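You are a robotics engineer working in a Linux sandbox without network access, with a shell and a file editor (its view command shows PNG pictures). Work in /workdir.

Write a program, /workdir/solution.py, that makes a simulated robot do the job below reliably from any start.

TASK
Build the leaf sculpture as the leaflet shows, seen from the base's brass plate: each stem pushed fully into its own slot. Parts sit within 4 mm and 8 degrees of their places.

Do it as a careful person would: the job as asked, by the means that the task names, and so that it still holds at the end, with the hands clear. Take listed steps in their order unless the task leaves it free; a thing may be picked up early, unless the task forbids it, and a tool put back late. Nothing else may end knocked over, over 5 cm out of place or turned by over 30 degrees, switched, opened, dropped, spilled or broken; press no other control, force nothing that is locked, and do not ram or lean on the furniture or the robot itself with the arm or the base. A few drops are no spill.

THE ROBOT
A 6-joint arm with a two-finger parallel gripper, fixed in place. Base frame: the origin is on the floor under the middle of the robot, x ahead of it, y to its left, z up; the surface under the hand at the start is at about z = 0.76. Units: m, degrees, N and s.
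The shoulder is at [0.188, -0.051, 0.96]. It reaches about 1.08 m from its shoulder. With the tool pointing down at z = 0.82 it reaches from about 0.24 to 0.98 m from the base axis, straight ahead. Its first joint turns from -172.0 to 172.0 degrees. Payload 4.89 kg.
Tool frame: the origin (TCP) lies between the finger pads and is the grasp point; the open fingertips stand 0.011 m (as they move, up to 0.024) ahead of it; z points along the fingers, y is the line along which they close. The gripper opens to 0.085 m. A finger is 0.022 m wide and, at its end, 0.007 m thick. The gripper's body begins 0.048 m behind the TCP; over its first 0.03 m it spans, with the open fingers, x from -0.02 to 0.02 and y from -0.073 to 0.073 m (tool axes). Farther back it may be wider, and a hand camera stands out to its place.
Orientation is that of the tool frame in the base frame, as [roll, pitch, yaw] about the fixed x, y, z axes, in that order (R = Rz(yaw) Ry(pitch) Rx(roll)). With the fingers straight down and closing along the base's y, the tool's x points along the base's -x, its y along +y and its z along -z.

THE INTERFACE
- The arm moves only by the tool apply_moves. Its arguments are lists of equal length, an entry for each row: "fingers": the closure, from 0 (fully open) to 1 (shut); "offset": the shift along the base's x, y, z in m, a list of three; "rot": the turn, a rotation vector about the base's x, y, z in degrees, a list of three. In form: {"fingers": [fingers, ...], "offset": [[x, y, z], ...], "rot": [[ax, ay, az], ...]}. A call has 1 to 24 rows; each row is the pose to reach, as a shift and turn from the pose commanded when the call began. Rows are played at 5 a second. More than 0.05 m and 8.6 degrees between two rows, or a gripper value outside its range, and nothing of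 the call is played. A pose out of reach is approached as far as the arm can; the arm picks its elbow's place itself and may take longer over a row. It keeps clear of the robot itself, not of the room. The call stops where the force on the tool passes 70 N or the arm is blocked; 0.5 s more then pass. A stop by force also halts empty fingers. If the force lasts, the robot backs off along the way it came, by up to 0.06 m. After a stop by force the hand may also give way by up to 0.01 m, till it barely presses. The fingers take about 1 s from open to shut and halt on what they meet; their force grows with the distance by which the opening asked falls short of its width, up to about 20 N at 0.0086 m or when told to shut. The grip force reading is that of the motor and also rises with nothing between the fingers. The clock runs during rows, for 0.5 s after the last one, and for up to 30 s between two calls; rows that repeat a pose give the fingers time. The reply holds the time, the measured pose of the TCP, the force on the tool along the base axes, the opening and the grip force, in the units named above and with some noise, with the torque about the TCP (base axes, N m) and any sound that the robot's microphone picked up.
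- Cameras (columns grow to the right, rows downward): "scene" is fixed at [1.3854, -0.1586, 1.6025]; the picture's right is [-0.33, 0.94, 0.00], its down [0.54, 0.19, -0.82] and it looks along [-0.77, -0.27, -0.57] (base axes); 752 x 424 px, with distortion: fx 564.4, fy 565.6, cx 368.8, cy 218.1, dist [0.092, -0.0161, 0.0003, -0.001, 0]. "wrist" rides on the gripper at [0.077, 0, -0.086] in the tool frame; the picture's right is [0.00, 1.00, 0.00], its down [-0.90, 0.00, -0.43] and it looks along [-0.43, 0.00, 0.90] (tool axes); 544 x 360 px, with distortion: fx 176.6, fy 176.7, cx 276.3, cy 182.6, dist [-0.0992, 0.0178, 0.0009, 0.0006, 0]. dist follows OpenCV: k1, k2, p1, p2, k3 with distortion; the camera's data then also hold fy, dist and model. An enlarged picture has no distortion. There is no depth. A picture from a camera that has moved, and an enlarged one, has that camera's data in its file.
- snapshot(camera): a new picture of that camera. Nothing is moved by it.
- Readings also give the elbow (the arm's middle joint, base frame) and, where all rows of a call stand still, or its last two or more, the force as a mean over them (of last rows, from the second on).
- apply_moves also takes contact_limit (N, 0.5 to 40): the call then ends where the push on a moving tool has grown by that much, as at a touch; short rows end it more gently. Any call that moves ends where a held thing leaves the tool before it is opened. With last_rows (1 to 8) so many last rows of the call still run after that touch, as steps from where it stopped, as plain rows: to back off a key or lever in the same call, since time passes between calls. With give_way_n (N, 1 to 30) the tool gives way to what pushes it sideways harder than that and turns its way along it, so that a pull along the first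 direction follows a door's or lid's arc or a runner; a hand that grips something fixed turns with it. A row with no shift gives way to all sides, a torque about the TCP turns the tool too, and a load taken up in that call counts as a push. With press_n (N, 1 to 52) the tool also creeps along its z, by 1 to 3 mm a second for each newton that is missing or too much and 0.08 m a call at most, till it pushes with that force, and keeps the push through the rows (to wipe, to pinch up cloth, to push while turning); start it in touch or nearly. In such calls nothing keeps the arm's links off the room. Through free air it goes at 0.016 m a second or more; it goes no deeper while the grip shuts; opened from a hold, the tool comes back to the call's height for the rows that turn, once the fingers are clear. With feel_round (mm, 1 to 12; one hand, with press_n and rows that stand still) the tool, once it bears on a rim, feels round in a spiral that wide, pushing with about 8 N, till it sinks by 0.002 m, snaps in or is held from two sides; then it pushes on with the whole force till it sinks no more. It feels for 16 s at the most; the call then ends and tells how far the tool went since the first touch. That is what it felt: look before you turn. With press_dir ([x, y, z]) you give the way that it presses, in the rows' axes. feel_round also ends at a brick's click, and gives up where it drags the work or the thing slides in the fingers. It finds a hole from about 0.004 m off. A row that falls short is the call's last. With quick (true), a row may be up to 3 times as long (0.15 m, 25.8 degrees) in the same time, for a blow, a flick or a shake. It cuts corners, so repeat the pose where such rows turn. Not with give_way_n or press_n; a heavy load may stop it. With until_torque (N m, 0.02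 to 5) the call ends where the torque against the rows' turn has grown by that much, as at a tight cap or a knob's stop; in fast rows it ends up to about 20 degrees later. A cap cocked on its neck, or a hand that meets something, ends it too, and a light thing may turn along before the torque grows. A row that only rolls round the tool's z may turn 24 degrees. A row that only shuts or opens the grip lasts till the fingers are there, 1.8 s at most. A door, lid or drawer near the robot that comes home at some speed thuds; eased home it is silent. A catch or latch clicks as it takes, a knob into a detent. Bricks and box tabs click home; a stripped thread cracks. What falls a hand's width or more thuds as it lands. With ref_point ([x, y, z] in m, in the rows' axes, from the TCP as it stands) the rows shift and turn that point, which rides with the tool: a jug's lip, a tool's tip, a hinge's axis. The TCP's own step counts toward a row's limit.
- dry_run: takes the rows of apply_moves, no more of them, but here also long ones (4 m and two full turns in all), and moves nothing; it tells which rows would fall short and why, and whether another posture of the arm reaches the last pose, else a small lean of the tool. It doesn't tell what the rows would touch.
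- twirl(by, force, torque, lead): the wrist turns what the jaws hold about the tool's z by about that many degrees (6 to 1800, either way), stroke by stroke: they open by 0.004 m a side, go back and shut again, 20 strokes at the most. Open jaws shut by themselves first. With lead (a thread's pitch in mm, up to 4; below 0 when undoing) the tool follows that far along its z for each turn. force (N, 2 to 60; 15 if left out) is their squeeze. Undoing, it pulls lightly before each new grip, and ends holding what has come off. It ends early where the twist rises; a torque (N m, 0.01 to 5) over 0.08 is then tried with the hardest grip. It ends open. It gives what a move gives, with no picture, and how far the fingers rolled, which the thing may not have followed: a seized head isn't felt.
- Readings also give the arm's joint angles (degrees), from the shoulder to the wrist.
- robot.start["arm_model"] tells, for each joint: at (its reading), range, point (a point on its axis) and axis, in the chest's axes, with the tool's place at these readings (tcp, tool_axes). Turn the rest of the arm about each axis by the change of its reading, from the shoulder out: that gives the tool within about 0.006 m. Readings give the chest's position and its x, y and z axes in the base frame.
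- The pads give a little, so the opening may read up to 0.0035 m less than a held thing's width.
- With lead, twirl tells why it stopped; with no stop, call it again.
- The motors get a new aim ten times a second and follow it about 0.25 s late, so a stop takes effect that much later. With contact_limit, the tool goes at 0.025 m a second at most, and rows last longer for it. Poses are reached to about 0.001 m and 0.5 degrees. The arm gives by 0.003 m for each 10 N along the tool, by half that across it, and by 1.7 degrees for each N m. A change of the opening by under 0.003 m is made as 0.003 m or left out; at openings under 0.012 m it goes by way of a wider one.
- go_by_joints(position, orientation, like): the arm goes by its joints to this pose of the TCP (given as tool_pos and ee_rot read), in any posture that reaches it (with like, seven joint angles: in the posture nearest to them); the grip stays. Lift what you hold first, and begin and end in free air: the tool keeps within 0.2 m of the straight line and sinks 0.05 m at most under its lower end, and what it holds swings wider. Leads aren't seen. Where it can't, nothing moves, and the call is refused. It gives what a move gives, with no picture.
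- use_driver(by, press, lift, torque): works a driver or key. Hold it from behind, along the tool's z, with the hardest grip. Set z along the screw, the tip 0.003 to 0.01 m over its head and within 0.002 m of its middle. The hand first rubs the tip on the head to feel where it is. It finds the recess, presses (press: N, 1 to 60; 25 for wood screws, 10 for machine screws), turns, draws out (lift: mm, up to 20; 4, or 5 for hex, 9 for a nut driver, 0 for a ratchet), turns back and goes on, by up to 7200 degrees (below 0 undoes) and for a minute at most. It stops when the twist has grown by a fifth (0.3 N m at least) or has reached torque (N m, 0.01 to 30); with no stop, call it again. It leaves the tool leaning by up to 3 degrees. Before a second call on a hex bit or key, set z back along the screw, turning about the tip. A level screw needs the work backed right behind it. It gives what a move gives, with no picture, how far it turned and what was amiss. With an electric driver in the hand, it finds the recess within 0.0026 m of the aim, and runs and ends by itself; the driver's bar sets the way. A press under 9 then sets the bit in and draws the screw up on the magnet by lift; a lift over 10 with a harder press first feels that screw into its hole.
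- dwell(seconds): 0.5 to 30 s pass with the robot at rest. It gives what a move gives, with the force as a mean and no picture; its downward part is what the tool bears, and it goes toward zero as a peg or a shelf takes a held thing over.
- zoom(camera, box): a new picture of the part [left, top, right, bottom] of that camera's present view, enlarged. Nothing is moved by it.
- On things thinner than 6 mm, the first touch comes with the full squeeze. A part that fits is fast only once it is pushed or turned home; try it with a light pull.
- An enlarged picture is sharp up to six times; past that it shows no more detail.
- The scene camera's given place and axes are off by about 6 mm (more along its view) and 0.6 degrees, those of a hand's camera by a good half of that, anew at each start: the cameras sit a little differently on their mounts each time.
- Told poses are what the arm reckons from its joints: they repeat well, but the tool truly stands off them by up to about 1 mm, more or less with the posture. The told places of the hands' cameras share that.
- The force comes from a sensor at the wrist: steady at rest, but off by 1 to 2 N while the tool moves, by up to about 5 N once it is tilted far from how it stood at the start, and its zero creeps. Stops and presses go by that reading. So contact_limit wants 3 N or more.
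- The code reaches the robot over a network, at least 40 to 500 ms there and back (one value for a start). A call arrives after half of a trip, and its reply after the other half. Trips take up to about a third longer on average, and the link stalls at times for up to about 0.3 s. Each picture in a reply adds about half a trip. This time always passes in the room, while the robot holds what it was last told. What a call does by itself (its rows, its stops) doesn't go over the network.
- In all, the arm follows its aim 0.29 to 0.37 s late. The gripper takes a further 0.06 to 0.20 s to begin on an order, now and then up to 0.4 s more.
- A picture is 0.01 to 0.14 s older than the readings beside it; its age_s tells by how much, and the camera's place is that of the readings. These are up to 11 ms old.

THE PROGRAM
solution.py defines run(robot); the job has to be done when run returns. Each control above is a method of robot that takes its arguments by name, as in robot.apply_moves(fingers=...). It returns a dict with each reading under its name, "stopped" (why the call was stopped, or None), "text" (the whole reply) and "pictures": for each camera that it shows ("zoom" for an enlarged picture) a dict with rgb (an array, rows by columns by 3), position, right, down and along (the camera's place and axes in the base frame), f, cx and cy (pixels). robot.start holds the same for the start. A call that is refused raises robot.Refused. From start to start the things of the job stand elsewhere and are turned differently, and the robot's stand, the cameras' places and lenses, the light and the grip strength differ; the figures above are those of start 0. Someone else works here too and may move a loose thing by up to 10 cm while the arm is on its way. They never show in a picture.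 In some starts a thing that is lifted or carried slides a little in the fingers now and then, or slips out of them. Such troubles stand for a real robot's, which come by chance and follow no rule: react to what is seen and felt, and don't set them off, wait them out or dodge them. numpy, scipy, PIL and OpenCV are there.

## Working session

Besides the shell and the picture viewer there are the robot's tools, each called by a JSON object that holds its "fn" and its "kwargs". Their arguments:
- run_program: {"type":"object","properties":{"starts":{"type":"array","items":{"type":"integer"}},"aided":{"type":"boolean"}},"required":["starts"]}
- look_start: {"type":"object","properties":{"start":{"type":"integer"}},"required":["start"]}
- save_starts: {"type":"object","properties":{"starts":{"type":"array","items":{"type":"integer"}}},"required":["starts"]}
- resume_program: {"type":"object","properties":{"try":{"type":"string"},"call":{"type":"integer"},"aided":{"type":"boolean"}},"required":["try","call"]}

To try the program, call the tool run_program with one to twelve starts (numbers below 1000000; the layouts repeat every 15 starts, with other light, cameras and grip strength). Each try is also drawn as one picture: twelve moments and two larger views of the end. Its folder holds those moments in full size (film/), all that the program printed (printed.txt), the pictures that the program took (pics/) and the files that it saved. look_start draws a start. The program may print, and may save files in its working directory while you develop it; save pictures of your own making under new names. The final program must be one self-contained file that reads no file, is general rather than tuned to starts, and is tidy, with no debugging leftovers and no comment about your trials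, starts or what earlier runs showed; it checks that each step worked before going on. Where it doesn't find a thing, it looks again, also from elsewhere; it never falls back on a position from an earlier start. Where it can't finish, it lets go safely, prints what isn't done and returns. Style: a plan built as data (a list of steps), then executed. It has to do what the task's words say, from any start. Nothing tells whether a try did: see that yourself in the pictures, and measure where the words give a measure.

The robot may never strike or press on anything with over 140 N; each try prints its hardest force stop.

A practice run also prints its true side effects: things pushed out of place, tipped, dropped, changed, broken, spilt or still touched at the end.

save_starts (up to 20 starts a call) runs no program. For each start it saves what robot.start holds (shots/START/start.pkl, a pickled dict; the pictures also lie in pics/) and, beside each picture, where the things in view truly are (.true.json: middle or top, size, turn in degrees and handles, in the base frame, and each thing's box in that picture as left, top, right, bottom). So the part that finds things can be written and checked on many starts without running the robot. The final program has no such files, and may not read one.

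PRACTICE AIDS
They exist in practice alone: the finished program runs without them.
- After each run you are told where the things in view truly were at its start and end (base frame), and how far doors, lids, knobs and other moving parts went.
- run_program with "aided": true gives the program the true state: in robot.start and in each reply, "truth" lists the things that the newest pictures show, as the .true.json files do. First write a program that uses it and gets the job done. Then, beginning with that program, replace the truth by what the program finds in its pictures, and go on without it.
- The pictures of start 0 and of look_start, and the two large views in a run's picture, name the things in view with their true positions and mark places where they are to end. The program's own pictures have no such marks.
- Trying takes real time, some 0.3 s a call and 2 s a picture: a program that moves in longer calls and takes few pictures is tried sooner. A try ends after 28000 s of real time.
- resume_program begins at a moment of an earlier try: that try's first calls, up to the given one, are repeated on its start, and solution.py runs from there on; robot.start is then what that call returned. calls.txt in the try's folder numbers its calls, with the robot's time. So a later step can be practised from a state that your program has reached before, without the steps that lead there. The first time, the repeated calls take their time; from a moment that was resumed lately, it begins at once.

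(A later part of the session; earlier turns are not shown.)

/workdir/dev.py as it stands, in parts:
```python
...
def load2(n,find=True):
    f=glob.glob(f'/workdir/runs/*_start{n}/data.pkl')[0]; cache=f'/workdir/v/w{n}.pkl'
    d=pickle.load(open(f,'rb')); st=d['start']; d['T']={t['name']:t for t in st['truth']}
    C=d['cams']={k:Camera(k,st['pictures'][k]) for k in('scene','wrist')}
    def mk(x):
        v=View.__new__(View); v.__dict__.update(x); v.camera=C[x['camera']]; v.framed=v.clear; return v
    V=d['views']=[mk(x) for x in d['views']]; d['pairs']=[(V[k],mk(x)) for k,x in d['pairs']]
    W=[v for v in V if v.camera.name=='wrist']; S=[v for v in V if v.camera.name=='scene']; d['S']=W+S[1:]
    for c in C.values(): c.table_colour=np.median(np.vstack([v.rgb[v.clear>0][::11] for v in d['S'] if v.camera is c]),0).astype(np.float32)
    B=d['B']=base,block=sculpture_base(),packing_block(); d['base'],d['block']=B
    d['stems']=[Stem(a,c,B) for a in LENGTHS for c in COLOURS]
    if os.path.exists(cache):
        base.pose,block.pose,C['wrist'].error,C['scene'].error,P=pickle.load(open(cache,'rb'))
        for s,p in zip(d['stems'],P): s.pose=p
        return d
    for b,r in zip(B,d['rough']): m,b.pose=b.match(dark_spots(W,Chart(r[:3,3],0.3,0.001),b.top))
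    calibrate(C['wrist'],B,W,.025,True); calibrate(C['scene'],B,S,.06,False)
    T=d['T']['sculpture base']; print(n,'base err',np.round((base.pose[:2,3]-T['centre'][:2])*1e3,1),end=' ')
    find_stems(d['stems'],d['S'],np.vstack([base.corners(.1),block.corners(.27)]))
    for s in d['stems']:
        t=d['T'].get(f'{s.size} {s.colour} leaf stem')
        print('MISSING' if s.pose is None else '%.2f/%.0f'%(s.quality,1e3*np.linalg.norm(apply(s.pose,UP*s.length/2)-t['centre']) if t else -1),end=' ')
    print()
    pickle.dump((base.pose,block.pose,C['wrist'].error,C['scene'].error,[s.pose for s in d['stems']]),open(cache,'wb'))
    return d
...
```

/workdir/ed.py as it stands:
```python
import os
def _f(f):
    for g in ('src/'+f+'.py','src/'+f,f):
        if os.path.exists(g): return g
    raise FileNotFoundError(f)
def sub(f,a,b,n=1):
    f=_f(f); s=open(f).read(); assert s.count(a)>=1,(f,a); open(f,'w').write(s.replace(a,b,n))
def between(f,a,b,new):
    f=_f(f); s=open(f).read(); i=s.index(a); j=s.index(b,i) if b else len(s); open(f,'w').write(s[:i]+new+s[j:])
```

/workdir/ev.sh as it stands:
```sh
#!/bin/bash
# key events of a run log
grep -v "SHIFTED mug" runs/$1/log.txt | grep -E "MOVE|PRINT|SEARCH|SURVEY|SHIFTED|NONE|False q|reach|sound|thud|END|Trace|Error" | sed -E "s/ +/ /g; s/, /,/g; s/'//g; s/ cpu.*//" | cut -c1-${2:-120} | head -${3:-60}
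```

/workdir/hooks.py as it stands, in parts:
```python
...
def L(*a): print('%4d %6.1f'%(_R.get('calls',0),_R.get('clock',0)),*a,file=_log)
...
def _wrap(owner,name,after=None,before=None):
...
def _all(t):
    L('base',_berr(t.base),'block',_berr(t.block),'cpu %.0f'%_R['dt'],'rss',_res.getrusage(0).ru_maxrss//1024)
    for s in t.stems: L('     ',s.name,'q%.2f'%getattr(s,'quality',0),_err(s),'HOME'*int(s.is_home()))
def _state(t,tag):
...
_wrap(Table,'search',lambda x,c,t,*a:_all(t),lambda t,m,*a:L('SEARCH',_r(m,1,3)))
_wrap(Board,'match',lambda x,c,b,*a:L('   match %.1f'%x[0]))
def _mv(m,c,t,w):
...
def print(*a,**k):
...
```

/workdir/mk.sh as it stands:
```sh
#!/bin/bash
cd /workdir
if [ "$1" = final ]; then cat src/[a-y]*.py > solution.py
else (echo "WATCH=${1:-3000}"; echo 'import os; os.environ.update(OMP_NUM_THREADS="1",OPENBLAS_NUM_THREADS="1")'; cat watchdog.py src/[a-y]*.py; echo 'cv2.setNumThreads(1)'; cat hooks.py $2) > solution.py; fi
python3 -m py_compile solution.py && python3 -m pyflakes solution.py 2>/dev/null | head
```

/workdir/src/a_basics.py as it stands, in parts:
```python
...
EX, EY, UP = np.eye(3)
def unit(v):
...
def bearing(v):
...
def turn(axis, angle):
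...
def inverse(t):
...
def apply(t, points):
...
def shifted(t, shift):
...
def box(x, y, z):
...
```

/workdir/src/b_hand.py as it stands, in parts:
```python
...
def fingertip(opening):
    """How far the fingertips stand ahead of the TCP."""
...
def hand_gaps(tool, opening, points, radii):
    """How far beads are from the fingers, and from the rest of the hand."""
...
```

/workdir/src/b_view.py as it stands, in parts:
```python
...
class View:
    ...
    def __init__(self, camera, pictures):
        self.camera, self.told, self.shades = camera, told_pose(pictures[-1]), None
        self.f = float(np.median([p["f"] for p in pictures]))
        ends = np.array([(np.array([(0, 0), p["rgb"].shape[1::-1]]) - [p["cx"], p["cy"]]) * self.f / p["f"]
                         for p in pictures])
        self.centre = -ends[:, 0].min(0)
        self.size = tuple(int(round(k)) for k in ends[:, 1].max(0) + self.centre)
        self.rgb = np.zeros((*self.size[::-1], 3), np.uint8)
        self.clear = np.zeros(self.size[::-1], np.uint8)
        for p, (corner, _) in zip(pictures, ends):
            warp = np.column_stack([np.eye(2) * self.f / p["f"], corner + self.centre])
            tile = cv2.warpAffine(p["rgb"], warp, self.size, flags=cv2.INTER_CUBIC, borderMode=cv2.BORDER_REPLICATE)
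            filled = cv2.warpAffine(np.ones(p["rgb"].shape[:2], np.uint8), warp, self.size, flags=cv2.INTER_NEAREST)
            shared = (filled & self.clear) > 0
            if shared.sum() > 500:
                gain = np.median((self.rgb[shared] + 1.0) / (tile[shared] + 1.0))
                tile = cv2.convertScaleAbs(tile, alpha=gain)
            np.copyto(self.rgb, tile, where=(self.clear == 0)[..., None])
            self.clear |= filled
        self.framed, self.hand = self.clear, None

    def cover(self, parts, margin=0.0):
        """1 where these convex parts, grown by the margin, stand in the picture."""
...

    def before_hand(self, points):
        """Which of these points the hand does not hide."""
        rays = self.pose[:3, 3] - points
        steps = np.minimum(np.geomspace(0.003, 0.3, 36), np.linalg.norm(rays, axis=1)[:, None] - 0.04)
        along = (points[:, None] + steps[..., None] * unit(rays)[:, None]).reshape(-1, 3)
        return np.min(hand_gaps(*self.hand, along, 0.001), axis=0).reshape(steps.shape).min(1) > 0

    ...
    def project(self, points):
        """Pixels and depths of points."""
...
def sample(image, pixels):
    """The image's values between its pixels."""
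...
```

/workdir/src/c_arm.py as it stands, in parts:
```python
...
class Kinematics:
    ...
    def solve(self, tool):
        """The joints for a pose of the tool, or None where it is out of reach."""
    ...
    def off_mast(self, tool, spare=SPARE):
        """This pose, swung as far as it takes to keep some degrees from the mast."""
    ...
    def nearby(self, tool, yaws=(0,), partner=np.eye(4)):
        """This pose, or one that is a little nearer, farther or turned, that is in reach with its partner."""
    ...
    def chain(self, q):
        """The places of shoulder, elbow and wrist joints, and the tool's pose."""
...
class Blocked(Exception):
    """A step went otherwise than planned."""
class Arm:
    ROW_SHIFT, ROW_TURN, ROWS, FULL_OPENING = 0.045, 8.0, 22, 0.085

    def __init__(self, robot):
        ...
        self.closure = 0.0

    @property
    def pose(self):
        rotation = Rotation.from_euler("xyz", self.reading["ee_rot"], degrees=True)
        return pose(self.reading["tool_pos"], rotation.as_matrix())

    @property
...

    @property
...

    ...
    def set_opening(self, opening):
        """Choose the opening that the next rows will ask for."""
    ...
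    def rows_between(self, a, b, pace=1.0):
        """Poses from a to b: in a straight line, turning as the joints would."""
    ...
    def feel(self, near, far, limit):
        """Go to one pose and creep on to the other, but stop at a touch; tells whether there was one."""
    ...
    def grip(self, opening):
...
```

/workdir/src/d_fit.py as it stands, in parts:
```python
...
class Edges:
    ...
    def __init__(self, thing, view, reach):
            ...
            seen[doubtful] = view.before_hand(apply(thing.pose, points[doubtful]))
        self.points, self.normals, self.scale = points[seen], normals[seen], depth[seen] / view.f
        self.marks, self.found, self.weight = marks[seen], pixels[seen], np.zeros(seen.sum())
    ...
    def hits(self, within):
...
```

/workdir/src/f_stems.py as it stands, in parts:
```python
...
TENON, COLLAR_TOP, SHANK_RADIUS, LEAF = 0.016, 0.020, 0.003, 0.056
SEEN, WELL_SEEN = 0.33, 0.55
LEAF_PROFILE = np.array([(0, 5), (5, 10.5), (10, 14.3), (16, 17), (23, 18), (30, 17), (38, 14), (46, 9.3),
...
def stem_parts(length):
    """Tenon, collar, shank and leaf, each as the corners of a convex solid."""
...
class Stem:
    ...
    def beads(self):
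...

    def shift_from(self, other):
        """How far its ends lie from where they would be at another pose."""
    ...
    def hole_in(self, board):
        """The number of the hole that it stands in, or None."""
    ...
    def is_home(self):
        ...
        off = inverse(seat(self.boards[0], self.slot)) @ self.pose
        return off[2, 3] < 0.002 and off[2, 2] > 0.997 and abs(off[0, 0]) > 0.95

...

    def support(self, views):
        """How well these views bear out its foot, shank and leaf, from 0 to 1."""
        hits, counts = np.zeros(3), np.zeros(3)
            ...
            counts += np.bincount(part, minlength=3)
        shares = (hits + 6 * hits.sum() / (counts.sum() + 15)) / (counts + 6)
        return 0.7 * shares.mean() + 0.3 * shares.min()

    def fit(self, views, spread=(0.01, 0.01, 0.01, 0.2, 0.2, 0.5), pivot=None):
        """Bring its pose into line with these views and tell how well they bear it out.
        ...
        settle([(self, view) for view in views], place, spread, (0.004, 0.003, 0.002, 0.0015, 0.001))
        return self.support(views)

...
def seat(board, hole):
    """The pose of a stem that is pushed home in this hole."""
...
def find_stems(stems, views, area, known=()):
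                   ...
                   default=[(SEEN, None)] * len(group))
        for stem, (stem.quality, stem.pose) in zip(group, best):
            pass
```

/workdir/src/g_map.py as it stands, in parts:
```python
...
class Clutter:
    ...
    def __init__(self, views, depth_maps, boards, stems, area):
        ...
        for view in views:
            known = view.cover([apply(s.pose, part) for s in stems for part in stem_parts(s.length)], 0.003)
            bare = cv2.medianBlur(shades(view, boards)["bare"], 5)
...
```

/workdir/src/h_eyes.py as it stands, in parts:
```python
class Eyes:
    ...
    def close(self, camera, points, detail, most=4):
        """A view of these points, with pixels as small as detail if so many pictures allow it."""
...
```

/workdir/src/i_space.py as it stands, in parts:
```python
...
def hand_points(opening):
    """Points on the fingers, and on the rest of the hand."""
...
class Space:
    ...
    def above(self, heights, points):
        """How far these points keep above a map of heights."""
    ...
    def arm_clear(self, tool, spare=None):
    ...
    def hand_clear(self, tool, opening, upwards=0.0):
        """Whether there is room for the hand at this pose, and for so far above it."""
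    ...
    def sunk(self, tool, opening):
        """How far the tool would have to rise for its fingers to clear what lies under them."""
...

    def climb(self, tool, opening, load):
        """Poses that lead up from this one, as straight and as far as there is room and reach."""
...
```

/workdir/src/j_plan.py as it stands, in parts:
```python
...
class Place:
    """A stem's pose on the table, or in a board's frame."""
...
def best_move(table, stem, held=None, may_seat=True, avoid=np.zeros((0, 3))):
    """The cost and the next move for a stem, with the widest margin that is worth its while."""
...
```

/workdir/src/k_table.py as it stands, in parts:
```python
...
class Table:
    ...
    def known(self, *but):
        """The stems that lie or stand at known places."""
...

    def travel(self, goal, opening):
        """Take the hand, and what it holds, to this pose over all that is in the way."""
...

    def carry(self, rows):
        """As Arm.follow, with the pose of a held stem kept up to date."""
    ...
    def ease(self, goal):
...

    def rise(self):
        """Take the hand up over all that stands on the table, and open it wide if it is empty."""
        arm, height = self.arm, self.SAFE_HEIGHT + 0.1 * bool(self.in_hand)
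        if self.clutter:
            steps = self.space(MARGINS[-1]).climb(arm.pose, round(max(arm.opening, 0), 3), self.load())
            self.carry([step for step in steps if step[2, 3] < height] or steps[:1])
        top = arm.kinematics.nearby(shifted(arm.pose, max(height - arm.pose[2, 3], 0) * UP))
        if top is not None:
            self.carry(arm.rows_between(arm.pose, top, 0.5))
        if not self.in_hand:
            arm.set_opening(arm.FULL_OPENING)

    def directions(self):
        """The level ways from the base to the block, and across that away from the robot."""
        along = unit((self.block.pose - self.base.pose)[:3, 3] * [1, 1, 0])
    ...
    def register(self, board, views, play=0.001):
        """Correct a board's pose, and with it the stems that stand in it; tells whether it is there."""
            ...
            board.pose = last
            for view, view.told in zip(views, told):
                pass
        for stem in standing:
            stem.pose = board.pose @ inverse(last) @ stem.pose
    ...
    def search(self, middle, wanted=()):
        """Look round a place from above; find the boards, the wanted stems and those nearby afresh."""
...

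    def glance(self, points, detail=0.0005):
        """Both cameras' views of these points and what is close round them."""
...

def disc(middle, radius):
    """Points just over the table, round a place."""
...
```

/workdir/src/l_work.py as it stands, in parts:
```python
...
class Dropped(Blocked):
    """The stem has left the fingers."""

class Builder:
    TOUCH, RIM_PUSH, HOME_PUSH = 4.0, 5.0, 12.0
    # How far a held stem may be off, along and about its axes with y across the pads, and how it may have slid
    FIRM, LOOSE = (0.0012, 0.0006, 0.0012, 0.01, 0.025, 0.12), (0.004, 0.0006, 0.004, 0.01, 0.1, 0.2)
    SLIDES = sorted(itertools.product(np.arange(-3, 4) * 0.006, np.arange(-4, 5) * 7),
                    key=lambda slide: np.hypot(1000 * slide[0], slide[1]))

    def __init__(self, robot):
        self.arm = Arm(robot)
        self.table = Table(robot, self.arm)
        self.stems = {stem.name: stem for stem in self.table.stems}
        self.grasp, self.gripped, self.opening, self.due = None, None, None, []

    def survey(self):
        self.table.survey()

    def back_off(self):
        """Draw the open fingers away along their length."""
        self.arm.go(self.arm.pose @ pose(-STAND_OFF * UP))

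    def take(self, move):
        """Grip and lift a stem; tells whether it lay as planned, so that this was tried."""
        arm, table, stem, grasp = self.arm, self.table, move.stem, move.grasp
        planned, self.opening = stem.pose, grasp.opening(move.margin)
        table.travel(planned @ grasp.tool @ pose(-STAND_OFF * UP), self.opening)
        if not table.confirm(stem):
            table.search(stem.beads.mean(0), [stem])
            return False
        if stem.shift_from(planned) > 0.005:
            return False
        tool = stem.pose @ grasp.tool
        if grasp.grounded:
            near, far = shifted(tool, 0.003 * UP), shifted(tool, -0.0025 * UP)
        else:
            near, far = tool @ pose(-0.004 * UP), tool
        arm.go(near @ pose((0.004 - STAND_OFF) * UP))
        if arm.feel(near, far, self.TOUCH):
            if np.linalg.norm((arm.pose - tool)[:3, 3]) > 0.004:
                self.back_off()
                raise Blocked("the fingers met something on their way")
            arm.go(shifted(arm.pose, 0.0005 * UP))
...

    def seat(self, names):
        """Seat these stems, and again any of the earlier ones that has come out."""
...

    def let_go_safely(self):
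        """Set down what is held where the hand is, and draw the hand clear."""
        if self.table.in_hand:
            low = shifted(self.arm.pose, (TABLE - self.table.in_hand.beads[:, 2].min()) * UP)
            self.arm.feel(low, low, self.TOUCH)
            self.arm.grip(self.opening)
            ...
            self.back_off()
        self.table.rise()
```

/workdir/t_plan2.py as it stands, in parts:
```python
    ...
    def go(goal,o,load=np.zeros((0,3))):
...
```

```bash
cd /workdir && cat > e1.py <<'E'
from ed import *
sub('b_view','''        self.framed, self.hand = self.clear, None
''','''        self.framed, self.hand, self.screens = self.clear, None, None
''')
sub('b_view','''    def before_hand(self, points):''','''    def screen(self, unlike, alike):
        """Mark convex parts: those unlike the thing sought hide what is behind them, those like it all they overlap."""
        self.screens = np.float32(9) * (1 - self.cover(alike))
        for part in unlike:
            np.minimum(self.screens, self.project(part)[1].min(), out=self.screens, where=self.cover([part]) > 0)

    def before_hand(self, points):''')
sub('d_fit','''        self.points, self.normals, self.scale = points[seen]''','''        if view.screens is not None and seen.any():
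            seen &= (sample(view.screens, lines[:, 9:22:6]) > depth[:, None]).all(1)
        self.points, self.normals, self.scale = points[seen]''')
sub('f_stems','SEEN, WELL_SEEN = 0.33, 0.55','SEEN, LIKELY, WELL_SEEN = 0.33, 0.42, 0.55')
sub('f_stems','''    def shift_from(self, other):''','''    @property
    def parts(self):
        return [apply(self.pose, part) for part in stem_parts(self.length)]

    def shift_from(self, other):''')
sub('f_stems','''        return off[2, 3] < 0.002 and off[2, 2] > 0.997 and abs(off[0, 0]) > 0.95''','''        return bool(off[2, 3] < 0.0025 and off[2, 2] > 0.997 and abs(off[0, 0]) > 0.9)''')
sub('f_stems','''    def support(self, views):
        """How well these views bear out its foot, shank and leaf, from 0 to 1."""''','''    def support(self, views, trust=0.0):
        """How well these views bear out its foot, shank and leaf, from 0 to 1; trust where they show none of it."""''')
sub('f_stems','''6 * hits.sum() / (counts.sum() + 15))''','''6 * (hits.sum() + 15 * trust) / (counts.sum() + 15))''')
sub('f_stems','''0.2, 0.2, 0.5), pivot=None):''','''0.2, 0.2, 0.5), pivot=None, trust=0.0):''')
sub('f_stems','''        return self.support(views)''','''        return self.support(views, trust)''')
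sub('f_stems','''        for stem, (stem.quality, stem.pose) in zip(group, best):
            pass
''','''        for stem, (_, at) in zip(group, best):
            stem.pose = at
''')
sub('g_map','''view.cover([apply(s.pose, part) for s in stems for part in stem_parts(s.length)], 0.003)''','''view.cover([part for stem in stems for part in stem.parts], 0.003)''')
sub('i_space','''    def climb(self, tool, opening, load):''','''    def in_sight(self, tool, opening, points, eye):
        """The share of these points that neither the robot nor anything else hides from the eye."""
        rays = (points[:, None] + np.geomspace(0.004, 0.9, 60)[:, None] * unit(eye - points)[:, None]).reshape(-1, 3)
        places = self.kinematics.chain(self.kinematics.solve(tool))[0]
        links = cKDTree(np.linspace(places[:-1], places[1:], 10).reshape(-1, 3)).query(rays)[0] - 0.09
        room = np.min([*hand_gaps(tool, opening, rays, 0.004), links, self.above(self.all, rays[:, None])], axis=0)
        return (room.reshape(len(points), -1).min(1) > 0).mean()

    def climb(self, tool, opening, load):''')
between('k_table','    def travel(self, goal, opening):','    def carry(self, rows):','''    def way_to(self, goal, opening=0.0):
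        arm, load, opening = self.arm, self.load(), round(max(opening, self.arm.opening), 3)
        return next(filter(None, (self.space(m).route(arm, arm.pose, goal, opening, load) for m in MARGINS)), None)

    def travel(self, goal, opening=0.0):
        """Take the hand to this pose over all that is in the way, opening it so far if it is empty."""
        route = self.way_to(goal, opening)
        if not route:
            self.rise()
            route = self.way_to(goal, opening)
        if not route:
            raise Blocked("there is no way for the hand")
        if not self.in_hand:
            self.arm.set_opening(opening)
        self.carry(route)

    def show(self):
        """Hold the stem where the scene camera sees it well, if there is such a place."""
        arm, space, load, trials = self.arm, self.space(MARGINS[0]), self.load(), []
        opening, eye = round(max(arm.opening, 0), 3), np.array(self.eyes.scene.first["position"])
        body = np.vstack([*hand_points(opening), load])
        for place in np.linspace(self.base.pose[:3, 3], self.block.pose[:3, 3], 4):
            for yaw in range(-150, 151, 30):
                tool = pose(place, turn(UP, yaw) @ arm.pose[:3, :3])
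                tool = shifted(tool, (0.03 - space.above(space.wide, apply(tool, body))) * UP)
                if space.arm_clear(tool):
                    sight = space.in_sight(tool, opening, apply(tool, load[::3]), eye)
                    facing = abs(tool[:3, 1] @ unit(eye - place))
                    trials.append((abs(yaw) / 900 + tool[2, 3] / 2 - sight - facing / 4, tool))
        for _, tool in sorted(trials, key=lambda trial: trial[0])[:5]:
            route = self.way_to(tool)
            if route:
                return self.carry(route)

''')
between('k_table','    def rise(self):','    def directions(self):','''    def rise(self):
        """Take the hand up over all that stands on the table, and open it wide if it is empty."""
        arm, height = self.arm, self.SAFE_HEIGHT + 0.1 * bool(self.in_hand)
        steps = [arm.kinematics.off_mast(arm.pose)]
        if self.clutter:
            steps += self.space(MARGINS[-1]).climb(steps[0], round(max(arm.opening, 0), 3), self.load())[1:]
        self.carry(arm.rows_between(arm.pose, steps[0]) + [step for step in steps[1:] if step[2, 3] < height])
        top = arm.kinematics.nearby(shifted(arm.pose, max(height - arm.pose[2, 3], 0) * UP))
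        if top is not None:
            self.carry([arm.kinematics.off_mast(row) for row in arm.rows_between(arm.pose, top, 0.5)])
        if not self.in_hand:
            arm.set_opening(arm.FULL_OPENING)

''')
sub('k_table','''            for view, view.told in zip(views, told):
                pass
''','''            for view, as_told in zip(views, told):
                view.told = as_told
''')
between('k_table','    def glance(self, points, detail=0.0005):','def disc(middle, radius):','''    def glance(self, stem, also=(), detail=0.0005):
        """Both cameras' views of a stem, and of some points, with what is close round them."""
        points = (np.vstack([stem.beads[::3], *also])[:, None] + box(*[(-0.012, 0.012)] * 3)).reshape(-1, 3)
        views = [self.eyes.close(camera, points, detail, 2) for camera in (self.eyes.wrist, self.eyes.scene)]
        others = [(other.colour == stem.colour, part) for other in self.known(stem) for part in other.parts]
        for view in views:
            view.screen([part for alike, part in others if not alike], [part for alike, part in others if alike])
        return views

    def confirm(self, stem):
        """Refine the pose of a stem that the hand is near; tells whether it is there."""
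        last, spread, pivot = stem.pose, (0.002, 0.002, 0.002, 0.03, 0.03, 0.2), None
        if any(stem.hole_in(board) is not None for board in self.boards):
            spread, pivot = (0.0007, 0.0007, 0.001, 0.02, 0.02, 0.05), pose(TENON * UP)
        there = stem.fit(self.glance(stem), spread, pivot, WELL_SEEN) > LIKELY
        stem.pose = stem.pose if there else last
        return there


''')
between('l_work','class Builder:','    def seat(self, names):','''class Builder:
    TOUCH, RIM_PUSH, HOME_PUSH = 4.0, 5.0, 12.0
    # How far a held stem may be off, along and about its axes with y across the pads, and how it may have slid
    FIRM, LOOSE = (0.0012, 0.0006, 0.0012, 0.01, 0.025, 0.12), (0.004, 0.0006, 0.004, 0.01, 0.1, 0.2)
    SLIDES = sorted(itertools.product(np.arange(-3, 4) * 0.006, np.arange(-4, 5) * 7),
                    key=lambda slide: np.hypot(1000 * slide[0], slide[1]))
    # Where the tenon feels for its hole, one try after the other
    ASIDES = 0.001 * np.array([(0, 0), (0, 0), (0, 0), (0, 1.2), (0, -1.2), (1.2, 0), (-1.2, 0), (0, 2.4), (0, -2.4)])

    def __init__(self, robot):
        self.arm = Arm(robot)
        self.table = Table(robot, self.arm)
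        self.stems = {stem.name: stem for stem in self.table.stems}
        self.due, self.sought = [], None
        self.grasp, self.gripped, self.opening = None, None, None

    def survey(self):
        self.table.survey()

    def let_go(self):
        """Open the fingers a little and draw them away along their length."""
        arm = self.arm
        arm.grip(self.opening)
        self.table.in_hand = None
        arm.go(arm.kinematics.off_mast(arm.pose @ pose(-STAND_OFF * UP), 0.0))

    def approach(self, move):
        """Bring the open hand before a stem; tells whether it still lies as planned."""
        table, stem, planned = self.table, move.stem, move.stem.pose
        self.opening = move.grasp.opening(move.margin)
        table.travel(planned @ move.grasp.tool @ pose(-STAND_OFF * UP), self.opening)
        if not table.confirm(stem) and stem is not self.sought:
            table.search(stem.beads.mean(0), [stem])
            self.sought = stem
            return False
        self.sought = None
        return stem.shift_from(planned) < 0.005

    def take(self, stem, grasp):
        """Grip a stem and lift it."""
        arm, table, tool = self.arm, self.table, stem.pose @ grasp.tool
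        if grasp.grounded:
            near, far = shifted(tool, 0.003 * UP), shifted(tool, -0.0025 * UP)
        else:
            near, far = tool @ pose(-0.004 * UP), tool
        arm.go(near @ pose((0.004 - STAND_OFF) * UP))
        if arm.feel(near, far, self.TOUCH):
            if np.linalg.norm((arm.pose - tool)[:3, 3]) > 0.004:
                self.let_go()
                raise Blocked("the fingers met something on their way")
            arm.go(shifted(arm.pose, 0.0005 * UP))
        arm.grip(0.0)
        if abs(arm.opening - grasp.width) > 0.003:
            self.let_go()
            raise Blocked("the fingers did not close on the stem")
        self.gripped = inverse(stem.pose) @ arm.pose
        if grasp.key[0] in ("leaf", "collar", "edges"):
            self.gripped = pose(rotation=turn(UP, 45 - (bearing(self.gripped[:, 1]) + 45) % 90)) @ self.gripped
        table.in_hand, self.grasp = stem, replace(grasp, tool=self.gripped)
        table.ease(arm.kinematics.off_mast(shifted(arm.pose, LIFT * UP), 0.0))
        self.see_held(table.glance(stem))

    def check_grip(self):
        if self.table.in_hand and self.arm.opening < 0.0015:
            raise Dropped("the stem slipped out of the fingers")

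    def see_held(self, views):
        """Find how the stem sits in the fingers; tells whether the views leave no doubt."""
        self.check_grip()
        stem, tool = self.table.in_hand, self.arm.pose
        pinched = apply(self.gripped, (fingertip(0.006) - 0.005) * UP)[2]
        pivot = pose(pinched * UP, turn(UP, bearing(self.gripped[:, 1]) - 90))
        expected = stem.pose = tool @ inverse(self.gripped)
        firm = stem.fit(views, self.FIRM, pivot, WELL_SEEN)
        best, at, sure = firm, stem.pose if firm > SEEN else expected, firm > LIKELY
        for along, angle in self.SLIDES:
            stem.pose = expected @ pivot @ pose(along * UP, turn(EY, angle)) @ inverse(pivot)
            score = stem.fit(views, self.LOOSE, pivot)
            if score > max(firm + 0.08, LIKELY, best):
                sure = min(stem.support([view]) for view in views) > SEEN
                if sure or score > max(firm + 0.2, WELL_SEEN):
                    best, at, self.gripped = score, stem.pose, inverse(stem.pose) @ tool
            if best > WELL_SEEN:
                break
        stem.pose, self.grasp = at, replace(self.grasp, tool=inverse(at) @ tool)
        return sure

    def aim(self, place):
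        """Look at the held stem and at its hole together; tells whether the views leave no doubt."""
        table, stem = self.table, self.table.in_hand
        stem.pose = self.arm.pose @ inverse(self.grasp.tool)
        views = table.glance(stem, apply(place.pose, box((-0.05, 0.05), (-0.02, 0.02), (TENON,))), 0.0004)
        self.check_grip()
        if not table.register(place.board, views):
            table.search(place.pose[:3, 3])
            raise Blocked("the hole is not where it was")
        return self.see_held(views)

    def insert(self, place):
        """Push the held stem fully into a hole."""
        arm, table, stem = self.arm, self.table, self.table.in_hand

        def over(height, aside=(0, 0)):
            return place.pose @ pose([*aside, TENON + height]) @ self.grasp.tool

        def depth():
            return TENON - (inverse(place.pose) @ arm.pose @ inverse(self.grasp.tool))[2, 3]

        sure, shown = True, -np.inf
        for attempt, aside in enumerate(self.ASIDES):
            if attempt == 2 and shown < 0 or not sure and attempt > shown + 2:
                table.show()
                if self.see_held(table.glance(stem)):
                    self.gripped = self.grasp.tool
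                shown = attempt
            if attempt in (0, shown):
                table.travel(over(0.025))
                sure = self.aim(place)
                if not sure and shown < 0:
                    continue
            if not table.space(0.0).hand_clear(over(-TENON), self.grasp.width):
                raise Blocked("held so, the stem can't be put into its hole")
            table.ease(over(0.006))
            sure = self.aim(place)
            table.ease(over(0.004, aside))
            touched = arm.feel(over(0.003, aside), over(-0.003, aside), self.RIM_PUSH)
            self.check_grip()
            if not touched or depth() > 0.003:
                arm.feel(over(0.003 - TENON, aside), over(-0.006 - TENON, aside), self.HOME_PUSH)
                sure = self.aim(place)
                if stem.shift_from(place.pose) < 0.008 and depth() > TENON - 0.0025:
                    return
            stem.pose = arm.pose @ inverse(self.grasp.tool)
            table.ease(shifted(arm.pose, (max(depth(), 0) + 0.008) * UP))
        raise Blocked("the stem would not go into its hole")

    def lay(self, place):
        """Lower the held stem till it rests."""
        tool = place.pose @ self.grasp.tool
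        tool = shifted(tool, max(self.table.space(MARGINS[-1]).sunk(tool, self.opening), 0) * UP)
        self.table.travel(shifted(tool, 0.025 * UP))
        self.arm.feel(shifted(tool, 0.004 * UP), shifted(tool, -0.002 * UP), self.TOUCH)
        self.check_grip()
        self.arm.go(shifted(self.arm.pose, 0.0007 * UP))

    def put(self, move):
        """Put the held stem in its place and let go of it."""
        table, stem = self.table, move.stem
        self.opening = self.grasp.opening(move.margin)
        (self.insert if move.place.board else self.lay)(move.place)
        stem.pose, stem.failed = move.place.pose, set()
        self.let_go()
        if not table.confirm(stem):
            table.search(stem.beads.mean(0), [stem])

    def put_somewhere(self, move, origin):
        """Finish a move; where that fails, put the stem where it is best taken up again, or back where it was."""
        table, stem = self.table, move.stem
        back = replace(move, place=Place(origin))
        for attempt in range(4):
            try:
                return self.put(move)
            except Blocked as trouble:
                self.check_grip()
                if not table.in_hand:
                    raise
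                print(f"{stem.name} stem: {trouble}")
                failed, again = move.place, attempt == 0 and move.place.board is table.base
                move = best_move(table, stem, self.grasp, again, failed.pose[None, :3, 3])[1] or back
                if failed.board and move.place.board is not table.base:
                    stem.unsuited.add(self.grasp.manner)
        self.put(back)

    def carry_out(self, move):
        table, stem, origin = self.table, move.stem, move.stem.pose
        try:
            if self.approach(move):
                self.take(stem, move.grasp)
                self.put_somewhere(move, origin)
        except Blocked as trouble:
            print(f"{stem.name} stem: {trouble}")
            if not table.in_hand:
                stem.failed.add(move.grasp.key[:3])
            elif self.arm.opening > 0.0015:
                self.set_down()
            table.in_hand = None
            table.search(stem.beads.mean(0), [stem])

    def set_down(self):
        """Lower what is held where the hand is, and let go of it."""
        stem = self.table.in_hand
        low = shifted(self.arm.pose, (TABLE - stem.beads[:, 2].min()) * UP)
        self.arm.feel(low, low, self.TOUCH)
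        stem.pose = self.arm.pose @ inverse(self.grasp.tool)
        self.let_go()

''')
between('l_work','    def let_go_safely(self):','        self.table.rise()','''    def let_go_safely(self):
        """Set down what is held, and draw the hand clear."""
        if self.table.in_hand:
            self.set_down()
''')
sub('hooks.py',"'q%.2f'%getattr(s,'quality',0),","")
sub('hooks.py',"_wrap(Board,'match'","_wrap(Table,'show',None,lambda t:L('SHOW'))\n_wrap(Board,'match'")
sub('ev.sh','SURVEY|','SURVEY|SHOW|')
E
python3 e1.py && ./mk.sh 3000 && export OMP_NUM_THREADS=1 OPENBLAS_NUM_THREADS=1 && sed -i "s/s.quality,1e3/0,1e3/" dev.py && (timeout 550 python3 t_plan2.py 0 1 2 3 4 5 6 7 8 > v/p1.txt 2>&1 & timeout 550 python3 t_plan2.py 9 10 11 12 13 14 45 49 50 56 > v/p2.txt 2>&1; wait; cat v/p1.txt v/p2.txt)
```

```text
0 15 sgr:SLOT:sh45fm1 sbl:lay:fl0m0 sbl:SLOT:sh45m0 tbl:lay:sh0m0 sgo:lay:sh-35m0 sgo:SLOT:sh45m0 | mgo:lay:sh0m0 mgo:SLOT:sh45m0 mgr:SLOT:sh45m0 mbl:SLOT:sh35fm0 | tgr:hole:sh25m1 tgr:SLOT:le90m0 tbl:SLOT:le45fm0 tgo:lay:fl0fm0 tgo:SLOT:le45m0 | 55s
1 15 sgo:SLOT:sh45m1 sgr:lay:sh-35fm0 sgr:SLOT:sh45m0 sbl:lay:fl0m0 sbl:SLOT:sh45m0 | mgo:lay:sh-20m0 mgo:SLOT:sh45m0 mgr:SLOT:sh35fm1 mbl:lay:sh0m0 mbl:SLOT:sh45m0 | tgo:SLOT:sh25m1 tgr:lay:sh-20m0 tgr:SLOT:sh45m0 tbl:lay:co0m0 tbl:SLOT:sh45m0 | 42s
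2 15 sgo:lay:co0m0 sgo:SLOT:sh45m0 sbl:lay:fl0fm0 sbl:SLOT:sh45m0 mbl:lay:sh0m0 sgr:lay:sh-35m0 sgr:SLOT:sh45m0 | mbl:SLOT:sh45m2 mgo:lay:sh0m2 mgo:hole:sh45m0 mgo:SLOT:sh45m0 mgr:lay:fl0m0 mgr:SLOT:sh45m0 | tgr:SLOT:sh45m0 tbl:SLOT:sh45fm0 | 56s
3 13 sgo:SLOT:sh45fm0 sgr:lay:co-25m0 sgr:SLOT:sh45m0 sbl:lay:fl0m0 sbl:SLOT:sh45m0 | mgo:SLOT:sh45m0 mgr:lay:sh0m0 mgr:SLOT:sh45fm0 mbl:SLOT:sh55m0 | tgo:SLOT:sh35fm1 tbl:SLOT:sh35fm0 tgr:lay:sh0m2 tgr:SLOT:sh25fm0 | 22s
4 15 sbl:lay:co0m0 sbl:SLOT:sh45m0 sgr:lay:co0m0 sgr:SLOT:sh45fm0 sgo:lay:ed-25m0 sgo:SLOT:sh45m0 | mgo:SLOT:sh45m0 mgr:lay:sh-20m0 mgr:SLOT:sh45m0 mbl:lay:fl0m2 mbl:SLOT:sh45fm2 | tgo:SLOT:sh35fm0 tgr:SLOT:sh45fm0 tbl:lay:sh0m0 tbl:SLOT:sh45m0 | 45s
5 14 sgo:SLOT:le45m0 sgr:lay:fl0m0 sgr:SLOT:sh45m0 sbl:lay:fl0m2 sbl:SLOT:sh45m0 | mgo:SLOT:sh25fm0 mgr:lay:sh0m0 mgr:SLOT:sh55fm0 mbl:SLOT:sh45m0 | tgo:lay:sh0m0 tgo:SLOT:sh45m0 tgr:lay:sh-20m0 tgr:SLOT:sh45m0 tbl:SLOT:le90m0 | 35s
6 14 sgo:lay:sh-35m0 sgo:SLOT:sh45m0 sbl:SLOT:sh45m2 sgr:lay:fl0m0 sgr:SLOT:sh45m0 | mgo:SLOT:sh45m0 mgr:lay:sh-20m0 mgr:SLOT:sh45m0 mbl:lay:sh0m0 mbl:SLOT:sh45m0 | tgo:SLOT:sh45m1 tgr:lay:sh0m0 tgr:SLOT:sh45m0 tbl:SLOT:sh55m0 | 34s
7 14 sbl:lay:co-25m0 sbl:SLOT:sh45m0 sgo:lay:co0m1 sgo:SLOT:sh45fm1 sgr:lay:fl0m0 sgr:SLOT:sh45m0 | mgo:SLOT:sh35m1 mbl:SLOT:sh45m0 tgr:lay:sh-20m0 **STUCK ['medium green']** | tgo:lay:sh-35m0 tgo:SLOT:sh45m0 tgr:SLOT:sh45m0 tbl:lay:sh0m0 tbl:SLOT:sh45m0 | 38s
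8 14 sgr:lay:co0fm0 sgr:SLOT:sh45fm0 sbl:SLOT:sh45m0 mgr:lay:sh0m0 sgo:lay:sh-35m0 sgo:SLOT:sh45m0 | mgo:SLOT:sh25m0 mgr:SLOT:sh45m0 mbl:lay:sh-35m2 mbl:hole:sh45m0 mbl:SLOT:le90m0 | tgo:SLOT:sh55m0 tgr:SLOT:sh35m2 r1 tbl:SLOT:sh45m0 | 38s
9 15 sgo:lay:co-25m0 sgo:SLOT:sh45m0 sbl:SLOT:le45fm0 sgr:lay:fl0m0 sgr:SLOT:sh45m0 | mgr:SLOT:sh35m0 mbl:SLOT:le70m0 mgo:lay:sh45m2 mgo:hole:sh45m0 mgo:SLOT:sh55fm0 | tgo:lay:sh-20m0 tgo:SLOT:sh45fm0 tgr:lay:sh-20m0 tgr:SLOT:sh45m0 tbl:SLOT:sh25fm0 | 48s
10 17 sbl:lay:co-25m1 sbl:SLOT:sh45m0 mbl:lay:sh-20m0 sgr:lay:co0m1 sgr:SLOT:sh45m0 tgr:lay:sh45m0 sgo:lay:fl0fm2 sgo:hole:sh45m0 sgo:SLOT:le70m0 | mgo:SLOT:sh35m0 mgr:SLOT:sh45m0 mbl:SLOT:sh45m0 | tgo:SLOT:sh45m0 tgr:lay:sh0m0 tgr:SLOT:sh45m0 tbl:lay:sh0m0 tbl:SLOT:le45fm0 | 68s
11 16 sbl:lay:co0m0 sbl:SLOT:sh45m0 mbl:lay:sh25m0 sgo:lay:fl0m0 sgo:SLOT:sh45m0 sgr:lay:fl0m0 sgr:SLOT:sh45fm0 | mgo:SLOT:sh25m0 mbl:hole:sh45m0 mbl:SLOT:le90m0 tbl:lay:sh45m0 mgr:SLOT:sh35m0 | tgo:SLOT:sh55m0 tgr:lay:sh0m0 tgr:SLOT:sh45fm0 tbl:SLOT:sh55m0 | 45s
12 15 sgr:lay:co-25m0 sgr:SLOT:sh45m0 sbl:lay:fl0m0 sbl:SLOT:sh45m0 sgo:lay:fl0m0 sgo:SLOT:sh45m0 | mgo:lay:sh-20m0 mgo:SLOT:sh55m0 mgr:SLOT:sh25m0 mbl:SLOT:sh0fm0 | tbl:SLOT:sh25fm0 tgr:lay:fl0m0 tgr:SLOT:sh45m0 tgo:lay:fl0m0 tgo:SLOT:sh45fm0 | 35s
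13 16 sgo:lay:sh-35m0 sgo:SLOT:sh45m0 sbl:SLOT:sh45m0 sgr:lay:fl0m0 sgr:SLOT:sh45m0 | mgo:lay:sh-20m0 mgo:SLOT:sh45m0 mgr:lay:co25m0 mgr:SLOT:sh45m0 mbl:lay:sh25m0 mbl:SLOT:sh55m1 | tgo:lay:sh0m0 tgo:SLOT:le45m0 tgr:lay:sh-20m0 tgr:SLOT:sh45m0 tbl:SLOT:sh45m0 | 49s
14 15 sgr:lay:sh-35m0 sgr:SLOT:sh45m0 sbl:lay:fl0m0 sbl:SLOT:sh55m0 tgr:lay:sh35m0 sgo:SLOT:sh55m0 | mgo:SLOT:sh45m0 mgr:SLOT:le25m0 mbl:lay:sh0m2 mbl:SLOT:sh45m2 | tgo:lay:sh-20fm0 tgo:SLOT:sh45fm0 tgr:SLOT:sh0fm0 tbl:lay:sh-20m0 tbl:SLOT:sh45fm0 | 46s
45 17 sgr:SLOT:sh55m2 sbl:hole:sh45m2 sbl:SLOT:le70m0 tbl:lay:sh0m0 sgo:lay:sh-35m0 sgo:SLOT:sh55m0 | mgo:lay:sh0m1 mgo:SLOT:sh55m1 mgr:hole:sh45m0 mgr:SLOT:sh55fm0 mbl:lay:sh45m0 mbl:SLOT:sh45fm0 | tbl:SLOT:le0fm0 tgr:lay:sh0m2 tgr:SLOT:sh45m2 tgo:lay:fl0fm1 tgo:SLOT:le45m0 | 73s
49 15 sgr:lay:co0m0 sgr:SLOT:sh45fm0 sbl:lay:co0m0 sbl:SLOT:sh45fm0 sgo:lay:ed-25m0 sgo:SLOT:sh45m0 | mgo:SLOT:sh45m0 mgr:lay:sh-20m0 mgr:SLOT:sh45m0 mbl:lay:fl0m2 mbl:SLOT:sh45fm2 | tgo:SLOT:sh45m1 tgr:SLOT:sh45fm0 tbl:lay:sh0m0 tbl:SLOT:sh45m0 | 48s
50 15 sgo:SLOT:le45m0 sgr:lay:fl0fm0 sgr:SLOT:sh45m0 sbl:lay:fl0m2 sbl:SLOT:sh45m0 | mgo:lay:sh35m0 mgo:SLOT:sh55m0 mbl:SLOT:sh65m0 mgr:lay:fl0fm0 mgr:SLOT:sh45m0 | tgo:lay:sh0m0 tgo:SLOT:sh45m0 tgr:lay:sh-20m0 tgr:SLOT:sh45m0 tbl:SLOT:le90m0 | 36s
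56 16 sbl:lay:co0m0 sbl:SLOT:sh45m0 mbl:hole:sh25fm0 sgo:lay:fl0m0 sgo:SLOT:sh45m0 sgr:lay:fl0m0 sgr:SLOT:sh55m0 | mgo:SLOT:sh45m1 mbl:SLOT:le90m0 tbl:lay:sh45m0 mgr:SLOT:sh35m0 | tgo:SLOT:sh55m0 tbl:hole:sh45m0 tbl:SLOT:sh45m0 tgr:lay:sh0m2 tgr:SLOT:sh45m2 | 65s
```

{"fn": "run_program", "kwargs": {"starts": [60,61,69,73], "aided": true}}

```text
start 60: the program ran to its end; ended at 1240 s after 787 calls; force stops 0; side effects: none; picture: runs/023_start60/film.png
truly, at the start (base frame, m): sculpture base middle [0.026, -0.546, 0.776], turned 14.0 degrees; short gold leaf stem middle [0.693, -0.625, 0.765], turned 80.0 degrees; short green leaf stem middle [0.44, -0.404, 0.765], turned 90.0 degrees; short black leaf stem middle [0.611, -0.663, 0.765], turned -95.0 degrees; medium gold leaf stem middle [0.719, -0.506, 0.765], turned -135.0 degrees; medium green leaf stem middle [0.369, -0.531, 0.765], turned 136.0 degrees; medium black leaf stem middle [0.658, -0.42, 0.765], turned -113.0 degrees; tall gold leaf stem middle [0.559, -0.757, 0.774], turned 89.0 degrees; tall green leaf stem middle [0.438, -0.695, 0.765], turned 20.0 degrees; tall black leaf stem middle [0.678, -0.625, 0.774], turned 107.0 degrees; sculpture leaflet middle [0.198, -0.78, 0.893], turned 171.0 degrees
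truly, at the end (base frame, m): sculpture base middle [0.026, -0.546, 0.776], turned 14.0 degrees; short gold leaf stem middle [-0.127, -0.595, 0.826], turned -167.0 degrees; short green leaf stem middle [0.139, -0.506, 0.826], turned -167.0 degrees; short black leaf stem middle [0.029, -0.558, 0.826], turned -167.0 degrees; medium gold leaf stem middle [0.107, -0.539, 0.848], turned 12.0 degrees; medium green leaf stem middle [-0.049, -0.577, 0.848], turned 13.0 degrees; medium black leaf stem middle [0.184, -0.52, 0.848], turned -167.0 degrees; tall gold leaf stem middle [-0.016, -0.544, 0.871], turned -167.0 degrees; tall green leaf stem middle [0.062, -0.525, 0.871], turned -167.0 degrees; tall black leaf stem middle [-0.093, -0.563, 0.871], turned 12.0 degrees; sculpture leaflet middle [0.19, -0.781, 0.893], turned 170.0 degrees; teaspoon middle [-0.19, -0.74, 0.767], turned 80.0 degrees
truly, parts that move: remote power key slides from 0 (shut) to 2 (open) mm: -0 at the start, -0 to -0 on the way, -0 at the end; remote louder key slides from 0 (shut) to 2 (open) mm: -0 at the start, -0 to -0 on the way, -0 at the end; remote channel key slides from 0 (shut) to 2 (open) mm: -0 at the start, -0 to -0 on the way, -0 at the end; remote quieter key slides from 0 (shut) to 2 (open) mm: -0 at the start, -0 to -0 on the way, -0 at the end; remote mute key slides from 0 (shut) to 2 (open) mm: -0 at the start, -0 to -0 on the way, -0 at the end; spray trigger turns from 0 (shut) to 20 (open) degrees: -0 at the start, -0 to -0 on the way, -0 at the end; left table drawer slides from 0 (shut) to 330 (open) mm: 0 at the start, 0 to 0 on the way, 0 at the end; right table drawer slides from 0 (shut) to 330 (open) mm: 0 at the start, 0 to 0 on the way, 0 at the end
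The sculpture is built.

start 61: the program ran to its end; ended at 983 s after 659 calls; force stops 0; side effects: none; picture: runs/023_start61/film.png
truly, at the start (base frame, m): sculpture base middle [0.207, -0.492, 0.776], turned -27.0 degrees; short gold leaf stem middle [0.567, -0.396, 0.787], turned -175.0 degrees; short green leaf stem middle [0.678, -0.634, 0.765], turned -10.0 degrees; short black leaf stem middle [0.534, -0.597, 0.773], turned -81.0 degrees; medium gold leaf stem middle [0.828, -0.496, 0.77], turned -139.0 degrees; medium green leaf stem middle [0.737, -0.372, 0.765], turned -127.0 degrees; medium black leaf stem middle [0.835, -0.485, 0.765], turned 88.0 degrees; tall gold leaf stem middle [0.534, -0.61, 0.765], turned 35.0 degrees; tall green leaf stem middle [0.805, -0.63, 0.767], turned 68.0 degrees; tall black leaf stem middle [0.58, -0.49, 0.787], turned -129.0 degrees; sculpture leaflet middle [0.278, -0.739, 0.893], turned -178.0 degrees
truly, at the end (base frame, m): sculpture base middle [0.207, -0.492, 0.776], turned -27.0 degrees; short gold leaf stem middle [0.059, -0.429, 0.826], turned -27.0 degrees; short green leaf stem middle [0.319, -0.536, 0.826], turned -27.0 degrees; short black leaf stem middle [0.201, -0.502, 0.826], turned 150.0 degrees; medium gold leaf stem middle [0.273, -0.539, 0.848], turned 151.0 degrees; medium green leaf stem middle [0.13, -0.465, 0.848], turned -29.0 degrees; medium black leaf stem middle [0.344, -0.576, 0.848], turned 152.0 degrees; tall gold leaf stem middle [0.177, -0.462, 0.871], turned -30.0 degrees; tall green leaf stem middle [0.248, -0.499, 0.871], turned -28.0 degrees; tall black leaf stem middle [0.106, -0.426, 0.871], turned 151.0 degrees; sculpture leaflet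 middle [0.278, -0.739, 0.893], turned -178.0 degrees; teaspoon middle [-0.09, -0.69, 0.767], turned 80.0 degrees
truly, parts that move: remote power key slides from 0 (shut) to 2 (open) mm: -0 at the start, -0 to -0 on the way, -0 at the end; remote louder key slides from 0 (shut) to 2 (open) mm: -0 at the start, -0 to -0 on the way, -0 at the end; remote channel key slides from 0 (shut) to 2 (open) mm: -0 at the start, -0 to -0 on the way, -0 at the end; remote quieter key slides from 0 (shut) to 2 (open) mm: -0 at the start, -0 to -0 on the way, -0 at the end; remote mute key slides from 0 (shut) to 2 (open) mm: -0 at the start, -0 to -0 on the way, -0 at the end; spray trigger turns from 0 (shut) to 20 (open) degrees: -0 at the start, -0 to -0 on the way, -0 at the end; right table drawer slides from 0 (shut) to 330 (open) mm: 0 at the start, 0 to 0 on the way, 0 at the end; left table drawer slides from 0 (shut) to 330 (open) mm: 0 at the start, 0 to 0 on the way, 0 at the end
The sculpture is built.

start 69: the program ran to its end; ended at 1056 s after 681 calls; force stops 0; side effects: none; picture: runs/023_start69/film.png
truly, at the start (base frame, m): sculpture base middle [0.172, -0.524, 0.776], turned -163.0 degrees; short gold leaf stem middle [0.664, -0.692, 0.771], turned -163.0 degrees; short green leaf stem middle [0.764, -0.461, 0.765], turned 24.0 degrees; short black leaf stem middle [0.808, -0.512, 0.775], turned 108.0 degrees; medium gold leaf stem middle [0.554, -0.41, 0.765], turned 92.0 degrees; medium green leaf stem middle [0.562, -0.57, 0.787], turned 54.0 degrees; medium black leaf stem middle [0.7, -0.532, 0.84], turned 180.0 degrees; tall gold leaf stem middle [0.746, -0.653, 0.765], turned 105.0 degrees; tall green leaf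 stem middle [0.853, -0.59, 0.765], turned -103.0 degrees; tall black leaf stem middle [0.527, -0.634, 0.765], turned -169.0 degrees; leaf packing block middle [0.635, -0.532, 0.772], turned -180.0 degrees
truly, at the end (base frame, m): sculpture base middle [0.172, -0.524, 0.776], turned -163.0 degrees; short gold leaf stem middle [0.321, -0.464, 0.826], turned -164.0 degrees; short green leaf stem middle [0.061, -0.571, 0.826], turned 17.0 degrees; short black leaf stem middle [0.168, -0.512, 0.826], turned -164.0 degrees; medium gold leaf stem middle [0.092, -0.536, 0.848], turned 18.0 degrees; medium green leaf stem middle [0.244, -0.488, 0.848], turned 17.0 degrees; medium black leaf stem middle [0.015, -0.56, 0.848], turned 16.0 degrees; tall gold leaf stem middle [0.214, -0.523, 0.871], turned -163.0 degrees; tall green leaf stem middle [0.137, -0.547, 0.871], turned 17.0 degrees; tall black leaf stem middle [0.29, -0.499, 0.871], turned -163.0 degrees; sculpture leaflet middle [0.25, -0.765, 0.893], turned 177.0 degrees; teaspoon middle [-0.09, -0.74, 0.767], turned 80.0 degrees; mug middle [-0.21, -0.75, 0.807], turned 150.0 degrees; right table drawer middle [-0.05, -0.56, 0.65], slid to 0.0 (shut 0.0, open 0.33)
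truly, parts that move: remote power key slides from 0 (shut) to 2 (open) mm: -0 at the start, -0 to -0 on the way, -0 at the end; remote louder key slides from 0 (shut) to 2 (open) mm: -0 at the start, -0 to -0 on the way, -0 at the end; remote channel key slides from 0 (shut) to 2 (open) mm: -0 at the start, -0 to -0 on the way, -0 at the end; remote quieter key slides from 0 (shut) to 2 (open) mm: -0 at the start, -0 to -0 on the way, -0 at the end; remote mute key slides from 0 (shut) to 2 (open) mm: -0 at the start, -0 to -0 on the way, -0 at the end; spray trigger turns from 0 (shut) to 20 (open) degrees: -0 at the start, -0 to -0 on the way, -0 at the end; right table drawer slides from 0 (shut) to 330 (open) mm: 0 at the start, 0 to 0 on the way, 0 at the end; left table drawer slides from 0 (shut) to 330 (open) mm: 0 at the start, 0 to 0 on the way, 0 at the end
The sculpture is built.

start 73: the program ran to its end; ended at 1086 s after 632 calls; force stops 0; side effects: none; picture: runs/023_start73/film.png
truly, at the start (base frame, m): sculpture base middle [0.183, -0.474, 0.776], turned 147.0 degrees; short gold leaf stem middle [0.729, -0.415, 0.765], turned 56.0 degrees; short green leaf stem middle [0.609, -0.361, 0.765], turned -94.0 degrees; short black leaf stem middle [0.52, -0.417, 0.818], turned -180.0 degrees; medium gold leaf stem middle [0.589, -0.611, 0.778], turned 47.0 degrees; medium green leaf stem middle [0.697, -0.574, 0.765], turned 151.0 degrees; medium black leaf stem middle [0.765, -0.394, 0.765], turned -146.0 degrees; tall gold leaf stem middle [0.778, -0.538, 0.774], turned -37.0 degrees; tall green leaf stem middle [0.763, -0.671, 0.768], turned 46.0 degrees; tall black leaf stem middle [0.566, -0.405, 0.787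], turned -130.0 degrees
truly, at the end (base frame, m): sculpture base middle [0.183, -0.474, 0.776], turned 147.0 degrees; short gold leaf stem middle [0.324, -0.552, 0.826], turned -33.0 degrees; short green leaf stem middle [0.076, -0.419, 0.826], turned 146.0 degrees; short black leaf stem middle [0.19, -0.464, 0.826], turned -34.0 degrees; medium gold leaf stem middle [0.123, -0.421, 0.848], turned -34.0 degrees; medium green leaf stem middle [0.257, -0.508, 0.848], turned -33.0 degrees; medium black leaf stem middle [0.056, -0.377, 0.848], turned 145.0 degrees; tall gold leaf stem middle [0.21, -0.506, 0.871], turned 148.0 degrees; tall green leaf stem middle [0.143, -0.462, 0.871], turned 147.0 degrees; tall black leaf stem middle [0.277, -0.55, 0.871], turned -32.0 degrees; sculpture leaflet middle [0.196, -0.743, 0.893], turned -180.0 degrees; teaspoon middle [-0.14, -0.69, 0.767], turned 80.0 degrees
truly, parts that move: remote power key slides from 0 (shut) to 2 (open) mm: -0 at the start, -0 to -0 on the way, -0 at the end; remote louder key slides from 0 (shut) to 2 (open) mm: -0 at the start, -0 to -0 on the way, -0 at the end; remote channel key slides from 0 (shut) to 2 (open) mm: -0 at the start, -0 to -0 on the way, -0 at the end; remote quieter key slides from 0 (shut) to 2 (open) mm: -0 at the start, -0 to -0 on the way, -0 at the end; remote mute key slides from 0 (shut) to 2 (open) mm: -0 at the start, -0 to -0 on the way, -0 at the end; spray trigger turns from 0 (shut) to 20 (open) degrees: -0 at the start, -0 to -0 on the way, -0 at the end; left table drawer slides from 0 (shut) to 330 (open) mm: 0 at the start, 0 to 0 on the way, 0 at the end; right table drawer slides from 0 (shut) to 330 (open) mm: 0 at the start, 0 to 0 on the way, 0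 at the end
The sculpture is built.
```

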